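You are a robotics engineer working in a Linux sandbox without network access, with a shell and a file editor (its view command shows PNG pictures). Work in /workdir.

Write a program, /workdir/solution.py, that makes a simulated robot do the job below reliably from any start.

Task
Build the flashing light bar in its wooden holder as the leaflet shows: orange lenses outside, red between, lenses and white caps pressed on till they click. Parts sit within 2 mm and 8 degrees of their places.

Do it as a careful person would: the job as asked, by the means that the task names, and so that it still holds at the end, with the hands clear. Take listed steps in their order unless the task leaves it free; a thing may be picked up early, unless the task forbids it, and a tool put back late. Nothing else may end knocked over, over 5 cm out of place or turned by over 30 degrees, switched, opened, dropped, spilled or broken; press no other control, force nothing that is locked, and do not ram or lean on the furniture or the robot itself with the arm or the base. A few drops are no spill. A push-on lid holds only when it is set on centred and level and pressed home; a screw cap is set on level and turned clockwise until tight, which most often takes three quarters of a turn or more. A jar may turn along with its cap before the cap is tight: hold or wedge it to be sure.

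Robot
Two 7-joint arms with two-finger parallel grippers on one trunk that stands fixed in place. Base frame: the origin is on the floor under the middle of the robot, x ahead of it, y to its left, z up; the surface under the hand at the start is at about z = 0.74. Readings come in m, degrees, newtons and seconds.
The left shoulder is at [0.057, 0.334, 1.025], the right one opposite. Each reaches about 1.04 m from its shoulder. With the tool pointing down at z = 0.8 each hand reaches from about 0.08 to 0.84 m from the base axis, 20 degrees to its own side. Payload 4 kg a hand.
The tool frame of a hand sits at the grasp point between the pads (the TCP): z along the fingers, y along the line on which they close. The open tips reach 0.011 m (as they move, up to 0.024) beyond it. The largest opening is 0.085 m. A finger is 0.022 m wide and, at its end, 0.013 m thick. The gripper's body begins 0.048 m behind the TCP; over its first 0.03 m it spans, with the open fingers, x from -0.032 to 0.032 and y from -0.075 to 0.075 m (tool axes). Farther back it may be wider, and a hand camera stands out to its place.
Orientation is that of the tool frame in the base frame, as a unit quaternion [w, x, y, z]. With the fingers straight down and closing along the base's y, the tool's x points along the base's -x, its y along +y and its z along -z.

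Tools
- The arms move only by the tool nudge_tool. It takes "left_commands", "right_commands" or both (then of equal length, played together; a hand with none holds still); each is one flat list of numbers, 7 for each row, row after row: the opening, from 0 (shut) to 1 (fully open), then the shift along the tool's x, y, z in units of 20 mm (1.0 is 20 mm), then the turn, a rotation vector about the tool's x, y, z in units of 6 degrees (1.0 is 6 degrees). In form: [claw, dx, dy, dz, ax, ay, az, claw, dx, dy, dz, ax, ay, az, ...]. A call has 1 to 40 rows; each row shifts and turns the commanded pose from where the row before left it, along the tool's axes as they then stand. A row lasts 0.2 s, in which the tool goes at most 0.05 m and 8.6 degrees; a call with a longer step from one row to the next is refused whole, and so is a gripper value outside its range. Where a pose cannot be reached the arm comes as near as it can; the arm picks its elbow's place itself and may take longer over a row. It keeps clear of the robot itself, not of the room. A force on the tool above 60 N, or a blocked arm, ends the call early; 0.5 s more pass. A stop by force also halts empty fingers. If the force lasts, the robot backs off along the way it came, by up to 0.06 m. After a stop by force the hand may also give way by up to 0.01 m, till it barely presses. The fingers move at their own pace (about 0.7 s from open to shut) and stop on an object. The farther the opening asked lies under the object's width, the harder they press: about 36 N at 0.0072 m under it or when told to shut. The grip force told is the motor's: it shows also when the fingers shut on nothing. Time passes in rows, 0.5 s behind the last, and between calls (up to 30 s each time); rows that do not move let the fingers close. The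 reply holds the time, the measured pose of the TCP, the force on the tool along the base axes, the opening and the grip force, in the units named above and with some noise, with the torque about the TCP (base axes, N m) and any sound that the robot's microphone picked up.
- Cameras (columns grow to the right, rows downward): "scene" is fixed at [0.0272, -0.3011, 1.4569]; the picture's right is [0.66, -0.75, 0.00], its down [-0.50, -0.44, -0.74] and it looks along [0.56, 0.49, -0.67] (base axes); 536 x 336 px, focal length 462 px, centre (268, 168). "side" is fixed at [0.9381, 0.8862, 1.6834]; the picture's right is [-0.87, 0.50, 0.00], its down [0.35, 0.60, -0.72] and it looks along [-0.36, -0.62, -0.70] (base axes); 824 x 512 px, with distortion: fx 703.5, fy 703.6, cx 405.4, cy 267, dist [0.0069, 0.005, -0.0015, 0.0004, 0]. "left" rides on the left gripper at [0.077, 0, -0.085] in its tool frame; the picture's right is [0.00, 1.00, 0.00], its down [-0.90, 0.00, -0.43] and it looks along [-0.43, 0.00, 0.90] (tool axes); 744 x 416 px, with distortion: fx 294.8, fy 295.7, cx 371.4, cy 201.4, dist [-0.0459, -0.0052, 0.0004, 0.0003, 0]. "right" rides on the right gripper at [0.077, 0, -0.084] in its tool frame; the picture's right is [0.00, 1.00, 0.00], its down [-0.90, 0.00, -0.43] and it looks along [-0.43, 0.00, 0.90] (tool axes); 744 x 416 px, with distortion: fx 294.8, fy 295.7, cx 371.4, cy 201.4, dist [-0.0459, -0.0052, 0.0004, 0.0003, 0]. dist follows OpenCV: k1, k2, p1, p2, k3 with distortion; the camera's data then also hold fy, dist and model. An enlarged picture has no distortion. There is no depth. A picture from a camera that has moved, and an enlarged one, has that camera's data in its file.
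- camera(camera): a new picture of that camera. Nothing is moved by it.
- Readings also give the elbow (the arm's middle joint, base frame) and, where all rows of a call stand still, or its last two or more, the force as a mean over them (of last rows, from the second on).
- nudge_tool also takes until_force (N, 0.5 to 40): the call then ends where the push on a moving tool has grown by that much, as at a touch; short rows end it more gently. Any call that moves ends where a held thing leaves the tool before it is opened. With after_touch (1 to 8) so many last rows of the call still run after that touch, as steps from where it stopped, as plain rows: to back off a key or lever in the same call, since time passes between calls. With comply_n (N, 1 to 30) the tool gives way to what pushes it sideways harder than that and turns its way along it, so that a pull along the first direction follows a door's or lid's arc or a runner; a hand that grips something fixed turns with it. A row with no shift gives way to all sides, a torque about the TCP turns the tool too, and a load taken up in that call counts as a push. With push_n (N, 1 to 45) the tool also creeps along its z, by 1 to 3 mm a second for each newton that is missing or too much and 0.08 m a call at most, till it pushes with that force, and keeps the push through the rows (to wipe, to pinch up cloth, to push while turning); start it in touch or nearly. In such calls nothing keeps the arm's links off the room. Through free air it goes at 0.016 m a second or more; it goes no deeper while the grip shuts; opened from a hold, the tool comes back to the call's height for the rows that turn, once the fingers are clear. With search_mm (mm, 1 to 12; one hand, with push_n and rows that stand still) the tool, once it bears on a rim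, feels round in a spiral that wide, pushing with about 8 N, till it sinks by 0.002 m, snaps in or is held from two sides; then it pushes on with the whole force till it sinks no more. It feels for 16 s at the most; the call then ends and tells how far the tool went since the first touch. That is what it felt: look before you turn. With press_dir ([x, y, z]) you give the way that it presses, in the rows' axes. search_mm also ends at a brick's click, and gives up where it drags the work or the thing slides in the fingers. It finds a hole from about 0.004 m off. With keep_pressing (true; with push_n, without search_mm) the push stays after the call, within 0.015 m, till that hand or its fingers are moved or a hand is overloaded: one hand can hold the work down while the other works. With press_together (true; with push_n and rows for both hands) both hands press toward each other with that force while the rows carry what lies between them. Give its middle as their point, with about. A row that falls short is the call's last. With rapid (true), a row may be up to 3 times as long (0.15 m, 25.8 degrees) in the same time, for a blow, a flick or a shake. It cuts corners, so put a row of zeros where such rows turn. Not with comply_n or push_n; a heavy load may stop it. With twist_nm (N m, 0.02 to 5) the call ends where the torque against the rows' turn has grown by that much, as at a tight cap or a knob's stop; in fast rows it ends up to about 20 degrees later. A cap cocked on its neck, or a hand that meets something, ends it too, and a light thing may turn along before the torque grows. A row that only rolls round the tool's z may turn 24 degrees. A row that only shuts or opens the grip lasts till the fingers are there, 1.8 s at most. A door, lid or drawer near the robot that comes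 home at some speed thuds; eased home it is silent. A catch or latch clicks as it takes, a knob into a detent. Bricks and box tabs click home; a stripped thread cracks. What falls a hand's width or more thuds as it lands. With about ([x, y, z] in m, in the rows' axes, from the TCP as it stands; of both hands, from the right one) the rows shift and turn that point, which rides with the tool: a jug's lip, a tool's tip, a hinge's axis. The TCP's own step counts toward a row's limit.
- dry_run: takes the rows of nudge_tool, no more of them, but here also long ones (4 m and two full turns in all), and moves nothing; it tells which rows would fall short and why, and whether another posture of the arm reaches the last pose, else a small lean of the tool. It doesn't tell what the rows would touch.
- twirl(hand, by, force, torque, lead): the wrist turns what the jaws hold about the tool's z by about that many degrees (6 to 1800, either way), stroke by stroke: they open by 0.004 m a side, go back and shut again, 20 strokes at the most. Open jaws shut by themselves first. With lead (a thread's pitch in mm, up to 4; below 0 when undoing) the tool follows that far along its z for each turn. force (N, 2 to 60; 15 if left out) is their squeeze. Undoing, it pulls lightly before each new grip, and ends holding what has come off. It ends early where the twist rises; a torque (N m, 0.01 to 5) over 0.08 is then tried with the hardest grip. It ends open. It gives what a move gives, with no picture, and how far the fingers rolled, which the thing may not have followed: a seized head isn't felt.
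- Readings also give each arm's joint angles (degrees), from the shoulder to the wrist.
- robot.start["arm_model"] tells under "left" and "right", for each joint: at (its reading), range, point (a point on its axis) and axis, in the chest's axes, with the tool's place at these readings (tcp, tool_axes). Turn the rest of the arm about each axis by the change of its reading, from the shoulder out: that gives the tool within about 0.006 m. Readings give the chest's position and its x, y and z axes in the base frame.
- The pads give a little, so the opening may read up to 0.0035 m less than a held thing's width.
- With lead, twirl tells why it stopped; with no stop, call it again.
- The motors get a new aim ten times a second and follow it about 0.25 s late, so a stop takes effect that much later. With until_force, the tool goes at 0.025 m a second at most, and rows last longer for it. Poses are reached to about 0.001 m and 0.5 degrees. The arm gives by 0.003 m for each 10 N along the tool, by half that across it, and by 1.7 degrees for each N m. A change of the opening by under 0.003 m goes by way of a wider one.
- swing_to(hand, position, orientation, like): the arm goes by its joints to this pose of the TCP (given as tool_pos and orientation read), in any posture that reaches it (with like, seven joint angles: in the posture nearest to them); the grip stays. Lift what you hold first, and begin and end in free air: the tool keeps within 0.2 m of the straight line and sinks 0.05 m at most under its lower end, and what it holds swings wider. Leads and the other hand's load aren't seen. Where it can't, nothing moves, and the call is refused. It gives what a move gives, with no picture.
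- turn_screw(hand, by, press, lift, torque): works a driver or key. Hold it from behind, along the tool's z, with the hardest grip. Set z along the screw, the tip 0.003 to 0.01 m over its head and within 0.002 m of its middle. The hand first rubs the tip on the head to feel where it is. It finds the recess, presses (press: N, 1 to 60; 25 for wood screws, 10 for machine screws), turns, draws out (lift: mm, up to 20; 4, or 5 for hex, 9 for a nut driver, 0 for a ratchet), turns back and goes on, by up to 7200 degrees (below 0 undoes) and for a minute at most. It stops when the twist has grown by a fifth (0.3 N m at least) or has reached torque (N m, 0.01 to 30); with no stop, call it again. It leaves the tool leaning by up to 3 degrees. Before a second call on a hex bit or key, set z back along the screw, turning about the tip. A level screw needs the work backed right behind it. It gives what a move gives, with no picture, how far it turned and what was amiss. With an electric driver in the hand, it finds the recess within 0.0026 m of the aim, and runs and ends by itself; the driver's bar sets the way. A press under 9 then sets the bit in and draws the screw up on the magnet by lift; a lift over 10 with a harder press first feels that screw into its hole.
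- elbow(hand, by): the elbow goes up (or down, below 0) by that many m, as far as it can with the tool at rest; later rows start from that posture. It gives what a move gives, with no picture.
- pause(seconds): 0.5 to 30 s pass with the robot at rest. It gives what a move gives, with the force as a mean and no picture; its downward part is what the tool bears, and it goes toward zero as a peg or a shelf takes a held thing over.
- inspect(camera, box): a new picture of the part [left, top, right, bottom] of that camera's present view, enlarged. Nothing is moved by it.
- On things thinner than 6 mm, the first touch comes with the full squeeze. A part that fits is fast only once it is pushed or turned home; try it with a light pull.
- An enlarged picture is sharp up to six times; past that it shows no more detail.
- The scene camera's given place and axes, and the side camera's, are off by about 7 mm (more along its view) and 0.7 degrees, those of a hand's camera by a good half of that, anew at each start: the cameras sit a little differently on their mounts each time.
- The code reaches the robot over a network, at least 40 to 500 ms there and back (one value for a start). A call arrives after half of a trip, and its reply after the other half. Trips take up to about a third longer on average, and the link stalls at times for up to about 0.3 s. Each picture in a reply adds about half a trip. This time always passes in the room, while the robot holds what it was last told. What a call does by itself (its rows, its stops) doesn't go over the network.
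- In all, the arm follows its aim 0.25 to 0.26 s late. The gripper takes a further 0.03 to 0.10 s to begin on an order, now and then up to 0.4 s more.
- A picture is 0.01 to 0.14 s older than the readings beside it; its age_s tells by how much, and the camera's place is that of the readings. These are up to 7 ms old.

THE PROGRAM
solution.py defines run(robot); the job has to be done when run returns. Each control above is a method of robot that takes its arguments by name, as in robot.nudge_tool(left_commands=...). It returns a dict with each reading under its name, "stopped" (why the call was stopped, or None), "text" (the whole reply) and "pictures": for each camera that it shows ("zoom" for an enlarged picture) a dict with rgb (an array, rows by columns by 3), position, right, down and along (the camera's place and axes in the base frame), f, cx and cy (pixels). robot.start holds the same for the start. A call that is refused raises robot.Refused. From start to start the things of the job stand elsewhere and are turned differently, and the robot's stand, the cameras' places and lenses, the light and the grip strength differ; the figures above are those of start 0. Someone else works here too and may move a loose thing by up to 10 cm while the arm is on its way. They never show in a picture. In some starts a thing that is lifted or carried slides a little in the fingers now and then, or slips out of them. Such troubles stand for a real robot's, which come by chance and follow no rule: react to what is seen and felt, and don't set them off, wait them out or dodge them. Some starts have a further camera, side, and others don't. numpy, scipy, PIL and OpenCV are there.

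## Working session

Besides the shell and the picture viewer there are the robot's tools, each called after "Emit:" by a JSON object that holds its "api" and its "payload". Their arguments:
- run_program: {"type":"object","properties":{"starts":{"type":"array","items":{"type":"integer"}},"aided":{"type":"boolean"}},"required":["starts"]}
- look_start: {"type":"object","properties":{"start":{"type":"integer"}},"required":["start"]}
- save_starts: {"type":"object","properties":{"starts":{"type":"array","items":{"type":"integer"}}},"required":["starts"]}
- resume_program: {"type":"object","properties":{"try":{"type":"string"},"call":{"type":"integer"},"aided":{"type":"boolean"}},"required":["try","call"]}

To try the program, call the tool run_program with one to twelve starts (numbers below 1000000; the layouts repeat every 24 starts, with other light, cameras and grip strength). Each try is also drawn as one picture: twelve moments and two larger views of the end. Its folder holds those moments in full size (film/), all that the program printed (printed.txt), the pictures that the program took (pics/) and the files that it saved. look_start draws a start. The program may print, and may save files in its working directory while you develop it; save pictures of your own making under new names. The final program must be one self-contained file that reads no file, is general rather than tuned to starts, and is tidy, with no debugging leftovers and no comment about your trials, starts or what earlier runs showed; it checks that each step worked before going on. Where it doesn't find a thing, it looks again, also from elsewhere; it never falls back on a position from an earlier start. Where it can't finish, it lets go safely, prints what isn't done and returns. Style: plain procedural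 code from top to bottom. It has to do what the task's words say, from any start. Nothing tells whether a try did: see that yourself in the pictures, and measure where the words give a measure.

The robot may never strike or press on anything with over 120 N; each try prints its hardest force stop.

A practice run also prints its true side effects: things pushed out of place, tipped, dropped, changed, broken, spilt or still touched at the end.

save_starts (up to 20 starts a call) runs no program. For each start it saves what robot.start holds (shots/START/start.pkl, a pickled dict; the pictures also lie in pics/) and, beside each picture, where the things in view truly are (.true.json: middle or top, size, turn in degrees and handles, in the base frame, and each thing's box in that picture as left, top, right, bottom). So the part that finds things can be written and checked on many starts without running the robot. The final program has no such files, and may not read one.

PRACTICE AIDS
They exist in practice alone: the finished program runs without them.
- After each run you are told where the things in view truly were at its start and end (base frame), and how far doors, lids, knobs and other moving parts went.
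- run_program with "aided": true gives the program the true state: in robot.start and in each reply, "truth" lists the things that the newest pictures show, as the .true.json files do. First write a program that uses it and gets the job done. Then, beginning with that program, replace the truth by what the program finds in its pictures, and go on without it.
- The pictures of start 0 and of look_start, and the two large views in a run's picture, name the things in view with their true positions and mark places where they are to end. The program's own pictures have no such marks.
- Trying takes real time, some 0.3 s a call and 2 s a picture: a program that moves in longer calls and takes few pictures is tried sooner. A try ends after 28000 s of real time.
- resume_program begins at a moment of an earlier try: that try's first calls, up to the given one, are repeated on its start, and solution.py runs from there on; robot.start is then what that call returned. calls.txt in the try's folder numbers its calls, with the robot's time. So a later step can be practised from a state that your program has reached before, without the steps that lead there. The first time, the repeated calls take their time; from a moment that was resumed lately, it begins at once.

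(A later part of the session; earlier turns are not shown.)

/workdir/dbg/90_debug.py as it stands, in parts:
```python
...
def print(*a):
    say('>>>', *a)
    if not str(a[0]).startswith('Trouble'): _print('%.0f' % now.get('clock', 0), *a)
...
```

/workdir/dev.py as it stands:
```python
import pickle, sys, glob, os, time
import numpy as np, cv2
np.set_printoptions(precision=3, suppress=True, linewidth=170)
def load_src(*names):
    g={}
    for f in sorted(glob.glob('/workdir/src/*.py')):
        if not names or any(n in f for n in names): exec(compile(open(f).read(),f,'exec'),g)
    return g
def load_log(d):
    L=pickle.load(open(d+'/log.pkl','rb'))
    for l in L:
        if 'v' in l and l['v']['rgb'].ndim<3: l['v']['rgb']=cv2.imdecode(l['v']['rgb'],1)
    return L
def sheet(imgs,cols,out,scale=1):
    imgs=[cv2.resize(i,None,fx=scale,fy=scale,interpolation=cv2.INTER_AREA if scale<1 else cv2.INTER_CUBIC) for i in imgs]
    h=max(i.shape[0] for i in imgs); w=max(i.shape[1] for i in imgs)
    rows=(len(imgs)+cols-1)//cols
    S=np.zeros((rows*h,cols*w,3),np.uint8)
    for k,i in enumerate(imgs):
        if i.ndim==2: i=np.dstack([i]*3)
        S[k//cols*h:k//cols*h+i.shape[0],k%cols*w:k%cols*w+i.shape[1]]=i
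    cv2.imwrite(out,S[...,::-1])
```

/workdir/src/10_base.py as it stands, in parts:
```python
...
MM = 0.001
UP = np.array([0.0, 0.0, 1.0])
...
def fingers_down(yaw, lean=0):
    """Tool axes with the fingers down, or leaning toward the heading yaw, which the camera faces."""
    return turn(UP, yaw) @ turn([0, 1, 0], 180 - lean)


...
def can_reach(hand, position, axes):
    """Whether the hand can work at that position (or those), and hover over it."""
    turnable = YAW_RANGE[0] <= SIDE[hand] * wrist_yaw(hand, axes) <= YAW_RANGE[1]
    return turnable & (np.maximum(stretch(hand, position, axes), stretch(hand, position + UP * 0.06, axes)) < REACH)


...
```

View /workdir/runs/033_start17/film.png

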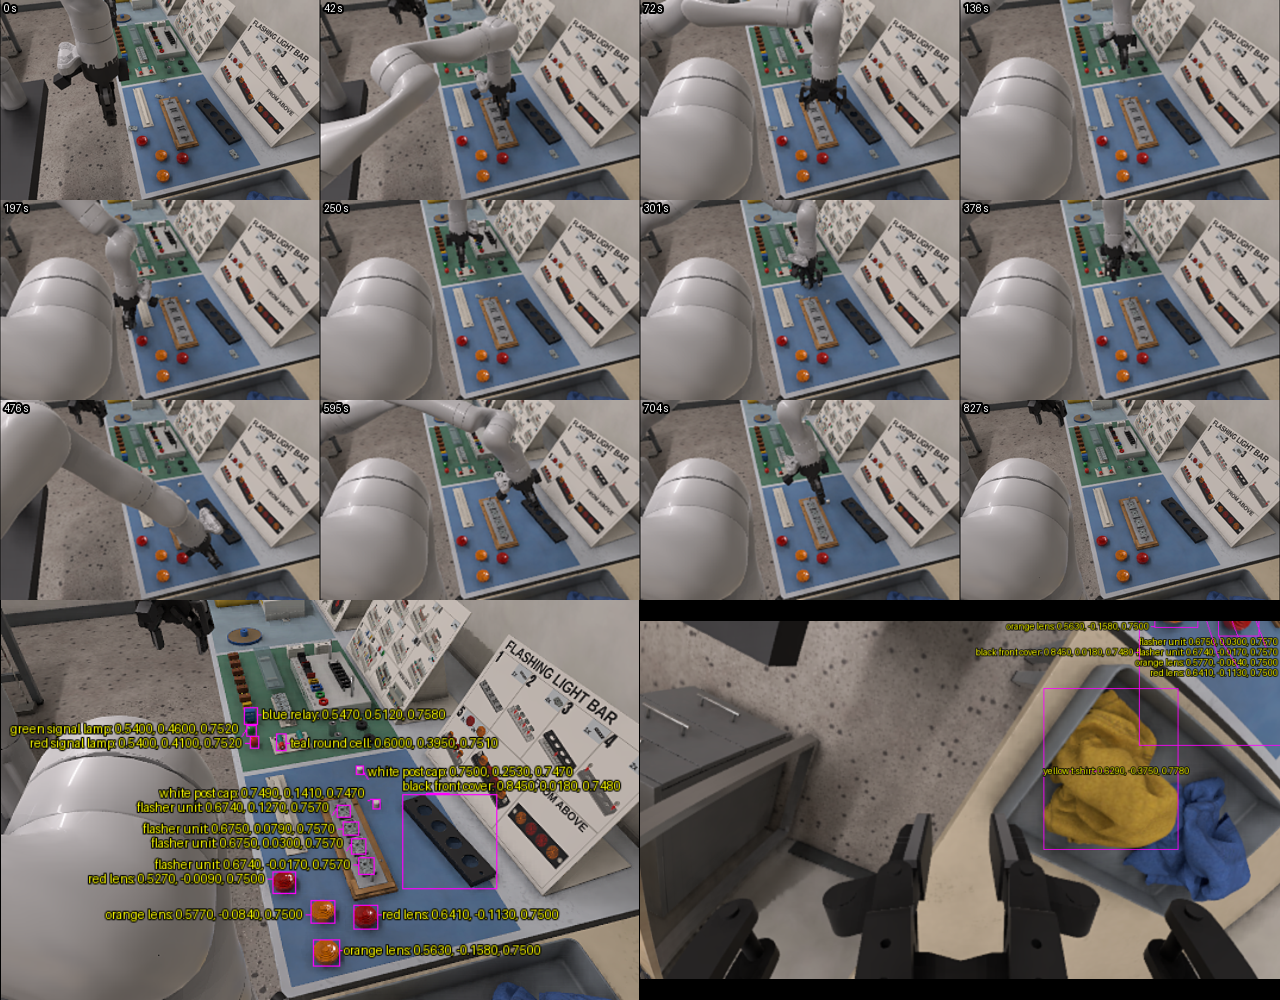

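```bash
cd /workdir; cat > t15.py <<'E'
from dev import *
g=load_src(); globals().update({k:g[k] for k in 'frame turn UP MM apply fingers_down can_reach bearing'.split()})
class R: start=pickle.load(open('shots/2/start.pkl','rb'))
g['set_up_arms'](R); print(g['arms']['left']['length'],g['arms']['left']['shoulder'])
for lean in (0,15,22,29,38,45,55):
    print(lean,[max([x for x in np.arange(.5,1.1,.005) if can_reach('left',np.array([x,y,.767]),fingers_down(yaw,lean))] or [0]).round(3) for y in (0,.15,.3) for yaw in (0,-15)])
E
python t15.py; tail -8 runs/033_start17/calls.txt | cut -c1-160
```

```text
0.30950014539576554 [0.063 0.335 1.025]
0 [np.float64(0.69), np.float64(0.69), np.float64(0.745), np.float64(0.745), np.float64(0.77), np.float64(0.77)]
15 [np.float64(0.77), np.float64(0.78), np.float64(0.83), np.float64(0.83), np.float64(0.85), np.float64(0.85)]
22 [np.float64(0.805), np.float64(0.82), np.float64(0.865), np.float64(0.87), np.float64(0.89), np.float64(0.885)]
29 [np.float64(0.845), np.float64(0.855), np.float64(0.9), np.float64(0.905), np.float64(0.925), np.float64(0.92)]
38 [np.float64(0.885), np.float64(0.905), np.float64(0.945), np.float64(0.95), np.float64(0.97), np.float64(0.965)]
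45 [np.float64(0.915), np.float64(0.935), np.float64(0.975), np.float64(0.98), np.float64(0.995), np.float64(0.99)]
55 [np.float64(0.945), np.float64(0.97), np.float64(1.005), np.float64(1.01), np.float64(1.03), np.float64(1.02)]
282 807.1 s nudge_tool
283 807.6 s inspect
284 813.7 s nudge_tool
285 814.1 s inspect
286 817.1 s nudge_tool
287 817.6 s inspect
288 825.3 s nudge_tool
289 826.4 s swing_to
```

```bash
cd /workdir && ls && wc -l src/*.py && cat src/50_planning.py
```

```text
ba0.py
ba1.py
c1.py
c2.py
c3.py
collect.py
d1.py
dbg
dev.py
devlib.py
e1.py
e2.py
e2.sh
e3.py
e4.py
e5.py
e6.py
e7.py
ed.py
ev.sh
f1.py
f2.py
f3.py
f4.py
f5.py
f6.py
g1.py
g2.py
g3.py
g4.py
g5.py
h1.py
h2.py
h3.py
h4.py
lg.sh
m1.py
m2.py
mk.sh
mont.py
p1.py
p2.py
pics
pl.py
runs
s1.py
shots
solution.py
src
start0
sv.py
t1.py
t10.py
t11.py
t12.py
t13.py
t14.py
t15.py
t2.py
t3.py
t4.py
t5.py
t6.py
t7.py
t8.py
t9.py
tmp
tp.py
tr.py
  302 src/10_base.py
  145 src/20_outline.py
  266 src/30_finding.py
  203 src/40_stock.py
  227 src/50_planning.py
  398 src/60_assembly.py
 1541 total


# ---------------------------------------------------------------- how to grip, and where to set down

GRIPS = {                      # the tool's yaws on the part, the height of the grip's middle and of the tips (mm);
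                               # a flasher or the cover goes into its seat only with one of its first two yaws
    "flasher": ((0, 180, 90, 270, *(yaw for yaw in range(0, 360, 15) if yaw % 90)), 3, 0),
    "cover": ((90, 270, 0, 180), 13, 8), "cap": (range(0, 360, 15), 7, 4), "lens": (range(0, 360, 15), 11, 7.5),
}
WEB = block(26.2, 22, 13, 16)  # of the cover between its middle holes, as the fingers' edges meet it
CLEARANCE = 1.3 * MM
LEANS = (0, 8, -8, 15, -15, 22, -22, 29, -29, 38, -38)
HALF_TURN = frame([0, 0, 0], turn(UP, 180))
FLATTEST = -45                 # lean for setting down, with the camera on top


def hand_boxes(width, wide):
    """The hand as boxes in the tool's frame, while it opens from width to wide: x from, to, |y| from, to, front."""
    tip, inner, outer = tip_reach(width) / MM, width / MM / 2, wide / MM / 2
    return np.array([
        (-11, 11, inner, outer + 13, tip), (-11, 11, inner, outer + 15, tip - 9), (-12, 12, inner, outer + 22, tip - 20),
        (-18, 18, 0, outer + 36, tip - 40), (-32, 32, 0, 75, -48), (-42, 42, 0, 45, -78), (50, 100, 0, 45, -66)]) * MM


def room_ahead(pose, boxes, points):
    """How far the hand can go on along its fingers before it comes too close to the points."""
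    x, y, z = apply(np.linalg.inv(pose), points).T
    y, room = abs(y), 1.0
    for x_from, x_to, y_from, y_to, front in boxes:
        inside = (x > x_from - CLEARANCE) & (x < x_to + CLEARANCE) & (y > y_from - CLEARANCE / 2) & (y < y_to + CLEARANCE)
        room = min(room, z[inside].min(initial=1.0) - front - CLEARANCE * (front < boxes[0, 4] - MM))
    return room


def box_fronts(pose, boxes):
    return apply(pose, [(x, side * y, front) for *xs, _, y, front in boxes for x in xs for side in (-1, 1)])


def clear_of_leaflet(pose, boxes, part_x):
    """The leaflet stands behind the holder and the parts, and leans back."""
    corners = box_fronts(pose, boxes)
    return (corners[:, 0] - 0.45 * (corners[:, 2] - TABLE)).max() < max(part_x + 0.035, middle_of_work()[0] + 0.18)


def grip_on(part, axes, offset, slack, floor, points):
    """The tool's pose, the width and the bite of a grip that goes as deep as wanted or possible."""
    _, middle, tips = GRIPS[part["kind"]]
    by_web = part["kind"] == "cover" and abs(part["pose"][:3, 0] @ axes[:, 1]) > 0.7
    body = apply(part["pose"], WEB if by_web else SURFACES[part["kind"]])
    pose = frame(apply(part["pose"], UP * middle * MM) + axes[:, 0] * offset, axes)
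    local = apply(np.linalg.inv(pose), body)
    local = local[by_web | (abs(local[:, 0]) < 11 * MM)]
    width = np.ptp(local[:, 1])
    pose = pose @ frame([0, (local[:, 1].max() + local[:, 1].min()) / 2, 0])
    boxes = hand_boxes(width, width + 2 * slack)
    heights = box_fronts(pose, boxes[:1])[:, 2] - lowest(part["kind"], part["pose"])
    depth = min(min(heights.max() - tips * MM, heights.min() - floor) / -axes[2, 2], room_ahead(pose, boxes, points))
    sides = (local[:, 1] > local[:, 1].max() - 1.5 * MM, local[:, 1] < local[:, 1].min() + 1.5 * MM)
    bite = depth + tip_reach(width) - max(local[side, 2].min() for side in sides)
    return pose @ frame([0, 0, depth]), width, bite, boxes


def in_place(seat, pose, mm, degrees):
    error = change_between(work["holder"] @ seat["place"], pose)
    spin = np.degrees(abs(error[5])) if seat["name"] == "flasher" else 0
    return np.linalg.norm(error[:2]) < mm * MM and max(tilt_of(pose), spin) < degrees


def seat_goals(hand, part, pose, seats):
    """The seats that this hand reaches with such a grip, best first, each with the part's pose in it."""
    goals = []
    for seat in seats:
        for spin in (0,) if part["kind"] == "flasher" else (0, 180):
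            goal = work["holder"] @ seat["place"] @ frame([0, 0, 0], turn(UP, spin))
            tool = goal @ np.linalg.inv(part["pose"]) @ pose
            swing = abs(wrist_yaw(hand, tool) - wrist_yaw(hand, pose))
            fitting = seat["name"] == part["name"] and (part["kind"] != "cover" or swing < 95)
            if fitting and can_reach(hand, tool[:3, 3], tool):
                goals.append((strain(hand, tool) + swing / 400, seat, goal))
    return sorted(goals, key=lambda goal: goal[0])


def strain(hand, pose):
    """A cost that grows toward the limits of the wrist and of the arm's reach."""
    twist = abs(SIDE[hand] * wrist_yaw(hand, pose) - sum(YAW_RANGE) / 2)
    return (twist / 150) ** 4 + 4 * stretch(hand, pose[:3, 3], pose)


def upside_down(kind, up):
    """Whether a part with this up direction in the tool's axes is best turned over from hand to hand."""
    return kind in ("flasher", "lens") and up[2] > 0.91


def righting(up):
    """For a part with this up direction in the tool's axes: the lean that sets it most upright, and its tilt then."""
    leans = np.radians(np.arange(FLATTEST, max(LEANS) + 1))
    heights = -np.sin(leans) * up[0] - np.cos(leans) * up[2]
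    return np.degrees(leans[heights.argmax()]), np.degrees(np.arccos(min(heights.max(), 1)))


def plan_grip(part, seats):
    """The best grip on a loose part; it has a seat if the part can go there at once. None if there is no grip."""
    kind, best, junk = part["kind"], None, clutter()
    yaws, _, tips = GRIPS[kind]
    points = obstacles(part)
    points = points[np.linalg.norm(points - part["pose"][:3, 3], axis=1) < 0.14 + 0.06 * (tilt_of(part["pose"]) > 45)]
    for yaw, hand, lean, offset, slack in itertools.product(yaws, SIDE, LEANS, (0, 6, -6, 11, -11), (4.5, 2.5)):
        if abs(lean) > 22 and kind == "cover" or offset and kind != "flasher" and (abs(lean) <= 22 or abs(offset) > 6):
            continue
        own = part["pose"][:3, :3] @ turn(UP, yaw)
        axes = fingers_down(bearing(own[:, 1]) - 90, lean)
        cost = abs(lean) / 8 + abs(offset) / 10 + (slack < 3) / 2 + 4 * abs(own[2, 1]) + arms[hand]["parked"] / 3
        up = own[:, 2] @ axes
        cost += abs(offset) if upside_down(kind, up) else max(righting(up)[1] - 20, 0) / 3
        cost += 8 * (kind == "flasher" and yaw % 90 > 0)
        square = (kind in ROUND or yaw in yaws[:2]) and not (lean or offset) and tilt_of(part["pose"]) < 5
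        if kind == "cover":                                      # one that has fallen is best gripped from outside
            square = yaw in yaws[:2] and abs(lean) <= 15 and on_the_mat(part)
            cost += 3 * ((yaw in yaws[:2]) != on_the_mat(part))
            slack *= 1 if yaw in yaws[:2] else 3
        outdone = best and cost + 10 * (not square) > best["cost"]
        if outdone or not can_reach(hand, part["pose"][:3, 3] + UP * 0.025, axes):
            continue
        turned = dict(part, pose=frame(part["pose"][:3, 3], own)) if kind in ROUND else part
        floor = (tips - 0.8 * (kind == "cover") if square else min(tips, 1.3)) * MM
        pose, width, bite, boxes = grip_on(turned, axes, offset * MM, slack * MM, floor, points)
        if bite < 2 * MM or not can_reach(hand, pose[:3, 3], pose) or not clear_of_leaflet(pose, boxes, part["pose"][0, 3]):
            continue
        goals = seat_goals(hand, turned, pose, seats) if square and bite > 4 * MM else []
        cost += strain(hand, pose) + (goals[0][0] if goals else 14)
        cost += 8 * max(1 - bite / MM / (6 if kind in ROUND else 4.5), 0)
        cost += 6 * junk[cells(box_fronts(pose, boxes[:3]))].mean() + 3 * (abs(offset) > 6 and yaw % 180 > 0)
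        for old in part["failed"]:
            cost += 7 * (angle_between(pose, old) < 20) + 5 * (angle_between(pose @ HALF_TURN, old) < 20)
        cost -= distance(hover_over(pose), tool_pose(hand)) < 15 * MM and angle_between(pose, tool_pose(hand)) < 7
        if not best or cost < best["cost"]:
            best = {"cost": cost, "hand": hand, "part": part, "lies": turned["pose"], "pose": pose, "width": width,
                    "wide": width + 2 * slack * MM, "seat": goals[0][1] if goals else None,
                    "goal": goals[0][2] if goals else None}
    return best


def hover_over(pose):
    return ahead(pose, -80 * MM)


def free_places(hand, load, seats):
    """Tool poses, best first, that set the load upright on free mat, within reach of a hand that reaches a seat."""
    part, here, points = load["part"], tool_pose(hand), obstacles(load["part"])
    room = cv2.distanceTransform(np.uint8(work["bare"] & ~covered(points, CELL)), cv2.DIST_L2, 5) * CELL
    spots = np.stack(np.meshgrid(np.arange(-0.15, 0.15, 0.008), np.arange(-0.23, 0.25, 0.008), 0), axis=-1).reshape(-1, 3)
    spots = spots + middle_of_work()
    takers = [other for other in SIDE for seat in seats if seat["name"] == part["name"]
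              and can_reach(other, apply(work["holder"] @ seat["place"], UP * 0.03), fingers_down(SIDE[other] * 90))]
    needed = np.min([stretch(other, spots + UP * 0.08, fingers_down(0)) for other in takers or SIDE], axis=0)
    shunned = (needed > REACH - 0.01) * (15 + 400 * (needed - REACH))
    shunned += 4 * sum(np.linalg.norm(spots - old[:3, 3], axis=1) < 0.06 for old in part["laid"])
    boxes, options = hand_boxes(load["width"], load["wide"]), []
    lean, tilt = righting(load["grip"][:3, 2])
    outline = SURFACES[part["kind"]][::3 if part["kind"] != "cover" else 29]
    if part["kind"] == "flasher":
        outline = np.vstack([outline, block(22, 56, 0, 0)])
    yaw = wrist_yaw(hand, here)
    spins = range(-90, 91, 15) if lean >= min(LEANS) else wrap(np.arange(135, 226, 15) - yaw)
    if part["kind"] == "cover":
        spins = [wrap(2 * (bearing(work["holder"][:, 0]) - bearing((here @ load["grip"])[:, 0]))) / 2]
    for spin in spins:
        tool = frame([0, 0, 0], fingers_down(yaw + spin, lean))
        held = tool @ load["grip"]
        low = min(lowest(part["kind"], held), box_fronts(tool, boxes)[:, 2].min())
        tool = shifted(tool, -np.append(centre(part["kind"], held)[:2], low))
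        foot = np.vstack([apply(tool @ load["grip"], outline), box_fronts(tool, boxes[:1])])
        free = room[cells(spots[:, None] + foot)].min(axis=1)
        costs = shunned - np.minimum(free, (15 + tilt / 5) * MM) / MM + abs(spin) / 90
        costs += 8 * np.linalg.norm(spots - here[:3, 3], axis=1)
        usable = (free > 0) & can_reach(hand, spots + tool[:3, 3], tool)
        options += [(cost, shifted(tool, spot)) for cost, spot in zip(costs[usable], spots[usable])]
    poses = (pose for _, pose in sorted(options, key=lambda option: option[0]))
    return (pose for pose in poses if room_ahead(pose, boxes, points) > 0 and clear_of_leaflet(pose, boxes, 0))


def plan_set_down(hand, load, seats):
    """The tool's pose for setting the load down, if possible where the next grip can take it to a seat."""
    part, lay = load["part"], load["part"]["pose"]
    poses = list(itertools.islice(free_places(hand, load, seats), 0, 600, 40)) or [load["taken at"]]
    for pose in poses + poses[:1]:
        part["pose"] = laid_flat(part["kind"], pose @ load["grip"])
        if (plan_grip(part, seats) or {}).get("seat"):
            break
    part["pose"] = lay
    return pose


def carry_height(hand, goal):
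    """How high the TCP has to go for its load to clear what is on the way, and no higher: a fall is then short."""
    load, here = arms[hand]["load"], tool_pose(hand)
    if min(tilt_of(here), tilt_of(goal)) < 163:
        return CARRY
    points = obstacles(load["part"])
    tops = np.full(work["bare"].shape, TABLE + SHAPES["lens"][:, 2].max())
    np.maximum.at(tops, cells(points), points[:, 2])
    tops = cv2.dilate(tops, disc(5))
    body = np.vstack([apply(load["grip"], SURFACES[load["part"]["kind"]][::5]),
                      slab(22, load["width"] / MM + 30, tip_reach(load["width"]) / MM)])
    places = [(pose[2, 3], apply(pose, body)) for pose in path(hand, here, goal, 8 * MM)]
    return 9 * MM + max(z + (tops[cells(swept)] - swept[:, 2]).max() for z, swept in places)


def plan_wipe(part, seats):
    """A hand, its pose with a finger tip's edge on the part, and the way to draw it: into a seat or into the open."""
    points, middle = obstacles(part), centre(part["kind"], part["pose"])
    top = middle + UP * SHAPES[part["kind"]][:, 2].max() / 2
    near = [work["holder"] @ seat["place"] for seat in seats if in_place(seat, part["pose"], 7, 20)]
    close = points[np.argsort(np.linalg.norm(points - top, axis=1))[:300]]
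    way = (near[0][:3, 3] - part["pose"][:3, 3] if near else middle - close.mean(axis=0)) * [1, 1, 0]
    way += way / np.linalg.norm(way) * (2 if near else 8) * MM
    way = turn(UP, 137.5 * max(len(part["failed"]) - 2, 0)) @ way * min(1, 25 * MM / np.linalg.norm(way))
    options = []
    for hand, yaw in itertools.product(SIDE, range(0, 360, 15)):
        axes = fingers_down(bearing(work["holder"][:, 0]) + yaw, 25)
        pose = frame(top - axes @ [11 * MM, 0, tip_reach(0)], axes)
        if can_reach(hand, pose[:3, 3], pose):
            room = min(room_ahead(shifted(pose, way * share), hand_boxes(0, 0), points) for share in (0, 1))
            options.append((strain(hand, pose) - min(room, 4 * MM) / MM, hand, pose))
    if not options:
        raise Trouble(f"the {part['name']} lies out of reach")
    return *min(options, key=lambda option: option[0])[1:], way
```

```bash
cd /workdir && cat src/60_assembly.py
```

```text
# ---------------------------------------------------------------- taking, setting down and fitting

RISE = {"flasher": 8, "cover": 12, "cap": 8, "lens": 6}      # how high over its seat a part may meet a rim, in mm
TRIES = 90
MEETING = (0.5, 0, TABLE + 0.32)                             # where one hand passes a part to the other
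GIVE = np.array([0.15, 0.15, 0.5]) * MM                      # of the arm, for each newton


def look_again(robot, hand, part):
    """Measures a loose part anew from close by; one that is gone is struck from the list."""
    kind, old = part["kind"], part["pose"]
    view = look(robot, hand, apply(old, SHAPES[kind]), 30)
    upright = kind == "flasher" and tilt_of(old) < 90
    middle = old[:3, 3] if upright else on_table(centre(kind, old))
    for fallen in (True,) if kind == "cover" and tilt_of(old) > 5 else (False, True):
        if any(other is part for other in take_stock(view, kind, middle, [0.07 if kind == "cover" else 0.025] * 2, fallen)):
            return
    if upright and tilt_of(old) > 20:                            # seen at a slant, the print tells less
        part["pose"], score = fit_print(view, old, (4, 4, 4, 5, 5, 5), (1.0, 0.5))
        if score > 0.45:
            return
    forget(part)
    work["look at"] = middle
    raise Trouble(f"the {part['name']} is not where it was seen")


def approach(robot, plan, seats):
    """Hovers over the part and plans anew by what is seen there, till the plan stands."""
    part = plan["part"]
    for _ in range(4):
        hand = plan["hand"]
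        arms[hand]["width"] = plan["wide"]
        if not plan["seat"] and not on_the_mat(part):            # how a fallen part lies shows best from above
            view_from(robot, hand, centre(part["kind"], part["pose"]), SIDE[hand] * wrist_yaw(hand, plan["pose"]), 0.18)
        else:
            travel(robot, hand, hover_over(plan["pose"]))
        look_again(robot, hand, part)
        plan, old = plan_grip(part, seats), plan
        if not plan:
            raise Trouble(f"there is no room to grip the {part['name']}")
        steady = not plan["seat"] or angle_between(plan["pose"], old["pose"]) < 20
        if plan["hand"] == hand and distance(plan["lies"], old["lies"]) < 0.015 and steady:
            return plan
    raise Trouble(f"no steady view of the {part['name']}")


def grasp(robot, hand, kind, width):
    """Shuts the fingers, mildly on a thin flasher; tells whether they stopped on something of that width."""
    set_fingers(robot, hand, width - 4 * MM if kind == "flasher" else 0)
    return max(width - 11 * MM, arms[hand]["width"] + MM) < opening(hand) < width + 3 * MM


def take(robot, plan):
    """Goes down by touch and grips. The thin flashers need the finger tips right down."""
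    hand, part, pose = plan["hand"], plan["part"], plan["pose"]
    thin = part["kind"] == "flasher"
    arms[hand]["width"] = plan["wide"]
    part["failed"].append(pose)
    move(robot, hand, hover_over(pose), ahead(pose, -40 * MM))
    if (feel_toward(robot, hand, ahead(pose, -34 * MM), ahead(pose, -12 * MM)) > 4 * MM
            or feel_toward(robot, hand, ahead(pose, -8 * MM), ahead(pose, 2.5 * MM * thin)) > 3.5 * MM):
        move(robot, hand, hover_over(pose))
        look_again(robot, hand, part)
        raise Trouble(f"the fingers met something on the way to the {part['name']}")
    for _ in range(4):
        x, _, z = change_between(pose, tool_pose(hand))[:3]
        if plan["seat"] and (abs(x) > 0.6 * MM or z < -1.2 * MM and not now["stopped"]):
            feel_toward(robot, hand, ahead(pose, 1.2 * MM * thin))
    if not grasp(robot, hand, part["kind"], plan["width"]):
        set_fingers(robot, hand, plan["wide"])
        move(robot, hand, hover_over(pose))
        look_again(robot, hand, part)
        raise Trouble(f"the fingers did not close on the {part['name']} as they should")
    part["failed"].pop()
    x, _, z = change_between(pose, tool_pose(hand))[:3]
    grip = shifted(np.linalg.inv(pose) @ plan["lies"], [-x, 0, -z])
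    arms[hand]["load"] = {"part": part, "grip": grip, "width": opening(hand), "wide": plan["wide"], "taken at": pose}
    move(robot, hand, shifted(pose, UP * 0.02), step=10 * MM)
    check_load(hand)


def let_go(robot, hand, wide):
    """Opens the fingers and draws them back; the part stays where it was held."""
    load, arms[hand]["load"] = arms[hand]["load"], None
    load["part"].update(pose=tool_pose(hand) @ load["grip"], failed=[])
    set_fingers(robot, hand, wide)
    move(robot, hand, ahead(tool_pose(hand), -15 * MM))
    move(robot, hand, ahead(tool_pose(hand), -65 * MM))


def hand_over(robot, giver):
    """Passes the load, tips to tips, to the other hand, which then holds it the other way up; tells that hand."""
    taker, load = other_hand(giver), arms[giver]["load"]
    kind = load["part"]["kind"]
    travel(robot, giver, frame(MEETING, fingers_down(SIDE[giver] * 90, -90)))
    lies = tool_pose(giver) @ load["grip"]
    axes = max((fingers_down(yaw) for yaw in range(0, 360, 90)), key=lambda axes: lies[0, :3] @ axes[:, 0])
    width = np.ptp(SHAPES[kind] @ axes[:, 1])
    pose = lies @ frame(UP * (GRIPS[kind][2] * MM + tip_reach(width)), axes)
    arms[taker].update(width=width + 16 * MM, parked=False)
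    move(robot, taker, ahead(pose, -150 * MM), ahead(pose, -25 * MM))
    check_load(giver)
    arrived = not now["stopped"] and feel_toward(robot, taker, ahead(pose, -12 * MM), pose) <= 3 * MM
    if not arrived or not grasp(robot, taker, kind, width):
        set_fingers(robot, taker, width + 16 * MM)
        move(robot, taker, ahead(pose, -80 * MM))
        raise Trouble(f"the {taker} hand did not get hold of the {load['part']['name']}")
    arms[taker]["load"] = dict(load, grip=np.linalg.inv(pose) @ lies, width=opening(taker), wide=width + 9 * MM)
    let_go(robot, giver, load["width"] + 17 * MM)
    return taker


def set_down(robot, hand, seats):
    """Sets the load on free mat, turned toward upright; there it falls onto its nearest side."""
    load = arms[hand]["load"]
    part = load["part"]
    pose = plan_set_down(hand, load, seats)
    part["laid"].append(pose)
    travel(robot, hand, above(pose, 18), carry_height(hand, pose))
    feel_toward(robot, hand, above(pose, -3))
    check_load(hand)
    let_go(robot, hand, load["wide"])
    part["pose"] = laid_flat(part["kind"], part["pose"])


def wipe(robot, part, seats):
    """Draws a part along under a finger tip, where there is no room to grip it."""
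    hand, pose, way = plan_wipe(part, seats)
    part["failed"].append(pose)
    arms[hand]["width"] = 0
    travel(robot, hand, ahead(pose, -25 * MM))
    feel_toward(robot, hand, ahead(pose, -8 * MM), ahead(pose, 5 * MM), step=4 * MM)
    play(robot, hand, [shifted(tool_pose(hand), way * share) for share in np.linspace(0.1, 1, 8)], push_n=4)
    move(robot, hand, above(tool_pose(hand), 10), step=5 * MM)
    arms[hand]["width"] = 50 * MM
    move(robot, hand, hover_over(pose))
    look_again(robot, hand, part)


def check_grip(robot, hand):
    """Looks how a flasher sits in the fingers: they must be at its middle to pass between the brackets."""
    load = arms[hand]["load"]
    expected = tool_pose(hand) @ load["grip"]
    view = look(robot, hand, apply(expected, SHAPES["flasher"]), 22)
    guesses = [fit_print(view, nudged(expected, in_units((x, 0, 0, 0, 0, 0))), (3, 0.5, 2, 1, 8, 1), (1.0, 0.5))
               for x in (0, -3, 3, -6, 6)]
    pose, score = fit_print(view, max(guesses, key=lambda fit: fit[1])[0], (3, 1, 1.5, 1, 8, 1), (0.5, 0.25))
    if score > 0.65:
        grip = np.linalg.inv(view["tool"]) @ pose
        if abs(grip[0, 3]) > 1.2 * MM or distance(pose, expected) > 2.2 * MM or angle_between(pose, expected) > 4:
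            load["grip"] = grip
            raise Trouble("the flasher sits askew in the fingers")
        load["grip"][0, 3] = grip[0, 3]


def height_over(hand, pose):
    return (tool_pose(hand)[2, 3] - pose[2, 3]) / MM


def push(robot, hand, force, rows=5, **options):
    """Presses along the fingers, then lets the arm's spring relax."""
    play(robot, hand, [tool_pose(hand)] * rows, push_n=force, **options)
    play(robot, hand, [shifted(tool_pose(hand), GIVE * now[hand + "_ft_force"])])
    check_load(hand)


def lower_in(robot, hand, entry, tool, rise, tries):
    """Goes down gently by the entry pose; after a touch it lifts a little and tries just beside. Tells the height left."""
    jams = 0
    for attempt in range(tries):
        aside = tool[:3, :3] @ (heading(137.5 * attempt) * [1, 0.6, 0]) * 0.5 * MM * np.sqrt(max(attempt - 1, 0))
        entered = height_over(hand, tool) < rise - 2.5
        way = [above(tool, rise - 2.5)] if entered else [above(entry, rise + 1.5), above(entry, rise - 2.5)]
        feel_toward(robot, hand, *(shifted(pose, aside) for pose in way), above(tool, -2), step=1.5 * MM)
        check_load(hand)
        jams += entered
        if height_over(hand, tool) < 1.5 or jams == tries // 4:
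            break
    return height_over(hand, tool)


def feel_round(robot, hand, tool, force):
    """Searches for the way in with a wider spiral; tells how high over the seat the hand ends."""
    push(robot, hand, force, 2, search_mm=4)
    return height_over(hand, tool)


def click_on(robot, hand, tool, rise):
    """Sets a cap or a lens on its place and presses it home; tells whether it clicked."""
    for _ in range(3):
        feel_toward(robot, hand, above(tool, rise + 2), above(tool, -2), step=3 * MM)
        check_load(hand)
        if height_over(hand, tool) > 4 and not now["clicked"]:
            feel_round(robot, hand, tool, 9)
        push(robot, hand, 10 if now["clicked"] else 18)
        if now["clicked"]:
            return True
        move(robot, hand, above(tool, rise + 3))
    return False


def fit_in(robot, hand, seat, goal):
    """Sets the held part into its seat by touch, and presses it on if it is to click."""
    load = arms[hand]["load"]
    part, kind = load["part"], load["part"]["kind"]
    rise = RISE[kind]
    hover = above(goal @ np.linalg.inv(load["grip"]), rise + 10 + 10 * (kind == "cover"))
    travel(robot, hand, hover, carry_height(hand, hover))
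    if kind == "flasher":
        check_grip(robot, hand)
    tool = goal @ np.linalg.inv(load["grip"])
    entry = tool @ frame([load["grip"][0, 3] * (kind == "flasher"), 0, 0])
    move(robot, hand, above(entry, rise + 3))
    now["clicked"] = False
    if kind == "flasher":
        home = lower_in(robot, hand, entry, tool, rise, 11) < 5      # what then still catches is wiped in later
    elif kind == "cover":
        home = lower_in(robot, hand, entry, tool, rise, 12) < 1.5 or feel_round(robot, hand, tool, 9) < 1.5
    else:
        home = click_on(robot, hand, tool, rise)
    if not home:
        move(robot, hand, above(tool, rise + 10), step=5 * MM)
        work["look at"] = goal[:3, 3]
        raise Trouble(f"the {part['name']} did not go into its place")
    let_go(robot, hand, load["width"] + 17 * MM)
    part.update(seat=seat, pose=goal)
    seat["part"] = part


def on_holder(some):
    area = covered(apply(work["holder"], SURFACES["holder"]), CELL)
    return [part for part in some if area[cells(part["pose"][:3, 3])]]


def next_parts(robot, seats):
    """The loose parts for these seats; those that lie on the holder alone, as they may be in the way."""
    def wanted():
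        return [part for part in loose_parts() if any(seat["name"] == part["name"] for seat in seats)]
    search(robot, seats[0]["name"].split()[-1], lambda: len(wanted()) >= len(seats))
    return on_holder(wanted()) or wanted()


def free_hands(robot, seats):
    """After a trouble: what is still in the fingers is set down on the mat."""
    for hand in SIDE:
        if arms[hand]["load"]:
            note(robot.pause(seconds=0.5))
            check_load(hand)
            set_down(robot, hand, seats)


def press_down(robot, hand, seat):
    """Presses on a part with shut fingers; tells whether its top is then at the right height."""
    kind = seat["part"]["kind"]
    top = apply(seat["part"]["pose"], UP * SHAPES[kind][:, 2].max())
    tool = frame(top + UP * tip_reach(0), fingers_down(SIDE[hand] * 180))
    arms[hand]["width"] = 0
    travel(robot, hand, above(tool, 20))
    feel_toward(robot, hand, above(tool, -3), step=2.5 * MM)
    push(robot, hand, 18 if kind in ROUND else 6)
    height = height_over(hand, tool)
    move(robot, hand, above(tool, 30), step=10 * MM)
    return -3.5 < height < 1.5


def view_holder(robot, yaw):
    """A picture of the whole bar, and the hand that took it."""
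    hand = min(SIDE, key=lambda hand: stretch(hand, middle_of_work(), fingers_down(0)))
    arms[hand]["width"] = FULL_OPENING
    view_from(robot, hand, middle_of_work() + UP * 0.02, yaw, 0.2, 14 * (yaw == 0))
    return look(robot, hand, apply(work["holder"], block(240, 70, 14, 44))), hand


def check_plate(robot):
    """The back plate lies loose and may have been lifted onto the holder's blocks; it is then set in again."""
    for yaw in (0, 180, 0, 180):
        view, hand = view_holder(robot, yaw)
        pose, score = max((fit_outline([view], nudged(work["holder"], in_units((0, y, 0, 0, 0, spin))), PLATE, cool,
                                       (8, 8, 4, 8, 2, 4), 8) for y in (0, -10, 10) for spin in (0, -5, 5)),
                          key=lambda fit: fit[1])
        if score > 0.5 and np.linalg.norm(apply(pose, PLATE) - apply(work["holder"], PLATE), axis=1).max() < 4 * MM:
            return True
        if score > 0.5:
            grip = min((frame(UP * 29.5 * MM, fingers_down(spin)) for spin in (0, 180)),
                       key=lambda grip: strain(hand, pose @ grip))
            home = work["holder"] @ grip
            arms[hand]["width"] = 66 * MM
            travel(robot, hand, above(pose @ grip, 20))
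            feel_toward(robot, hand, pose @ grip)
            if grasp(robot, hand, "plate", 52 * MM):
                move(robot, hand, above(tool_pose(hand), 5), above(home, 9), step=3 * MM)
                lower_in(robot, hand, home, home, 6, 12)
            set_fingers(robot, hand, 66 * MM)
            move(robot, hand, above(home, 50), step=10 * MM)
            for part in on_holder(loose_parts()):
                forget(part)
            work["look at"] = middle_of_work()
    return False


def review(robot, seats):
    """Looks at a finished step, from two sides if need be. What is not seen or felt in place counts as loose."""
    doubts = [(seat, []) for seat in seats]
    for yaw in (0, 180):
        if doubts:
            view, hand = view_holder(robot, yaw)
            doubts = [(seat, find(view, seat["part"]["kind"], seat["part"]["pose"][:3, 3], NEAR) or fits)
                      for seat, fits in doubts]
            doubts = [(seat, fits) for seat, fits in doubts if not (fits and in_place(seat, fits[0][0], 2.7, 4))]
    for seat, fits in doubts:
        part = seat["part"]
        if part["kind"] == "flasher" or not press_down(robot, hand, seat):
            seat["part"] = part["seat"] = None
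            if fits:
                part["pose"] = fits[0][0]
            else:
                forget(part)
                work["look at"] = part["pose"][:3, 3]
    for seat in seats:
        if not seat["part"]:
            raise Trouble(f"the {seat['name']} is not in its place")


def nearly_in(part, seats):
    """Whether it is a flasher that just catches on the rim of a pocket, and may yet be wiped in."""
    close = any(in_place(seat, part["pose"], 5, 15) for seat in seats)
    return close and part["kind"] == "flasher" and len(part["failed"]) < 3


def advance(robot, seats):
    """Takes the easiest next step toward filling one of these seats; tells whether there was one."""
    wanted = next_parts(robot, seats)
    for part, seat in itertools.product(wanted, seats):
        on_plate = abs(part["pose"][2, 3] - TABLE - 14 * MM) < 4 * MM
        if part["kind"] not in ROUND and on_plate and in_place(seat, part["pose"], 2.7, 4):
            part["seat"], seat["part"] = seat, part
            return True
    plans = [plan for plan in (plan_grip(part, seats) for part in wanted if not nearly_in(part, seats)) if plan]
    if plans:
        plan = approach(robot, min(plans, key=lambda plan: plan["cost"]), seats)
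        take(robot, plan)
        hand, grip = plan["hand"], arms[plan["hand"]]["load"]["grip"]
        if plan["seat"]:
            fit_in(robot, hand, plan["seat"], plan["goal"])
        elif upside_down(plan["part"]["kind"], grip[:3, 2]) and abs(centre(plan["part"]["kind"], grip)[0]) < 4 * MM:
            set_down(robot, hand_over(robot, hand), seats)
        else:
            set_down(robot, hand, seats)
    elif wanted:
        wipe(robot, wanted[0], seats)
    return bool(wanted)


def build(robot, steps):
    """Works through the leaflet's steps; after a trouble it goes on from what it then sees."""
    step, jolted = 0, False
    for tries_left in reversed(range(TRIES)):
        empty = [seat for seat in steps[step] if not seat["part"]]
        try:
            free_hands(robot, empty)
            if jolted and any(part["kind"] == "cover" and on_the_mat(part) for part in loose_parts()):
                step, jolted = 0, False                          # a mishap may have shifted the plate or a flasher
                if not check_plate(robot):
                    print("Trouble: the back plate does not lie in the holder")
                    break
            elif not empty:
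                review(robot, steps[step])
                step += 1
            elif tries_left > 2 and not advance(robot, empty):
                break
        except (Trouble, robot.Refused) as trouble:
            print("Trouble:", trouble)
            jolted = step < 2
        if step == len(steps):
            return True
    return False


def run(robot):
    for memory in (arms, now, work, parts):
        memory.clear()
    steps = [[{"name": name, "place": frame([x * MM, 0, z * MM]), "part": None} for name, x, z in step] for step in STEPS]
    set_up_arms(robot)
    built = False
    try:
        for hand in SIDE:
            park(robot, hand, swing=True)
        get_to_know(robot)
        built = build(robot, steps)
    except (Trouble, robot.Refused) as trouble:
        print("Trouble:", trouble)
    for hand in SIDE:
        with contextlib.suppress(robot.Refused):
            park(robot, hand)
    missing = [seat["name"] for seats in steps for seat in seats if not seat["part"]]
    print("The light bar is built." if built else "Not done: " + (", ".join(missing) or "the last check"))
```

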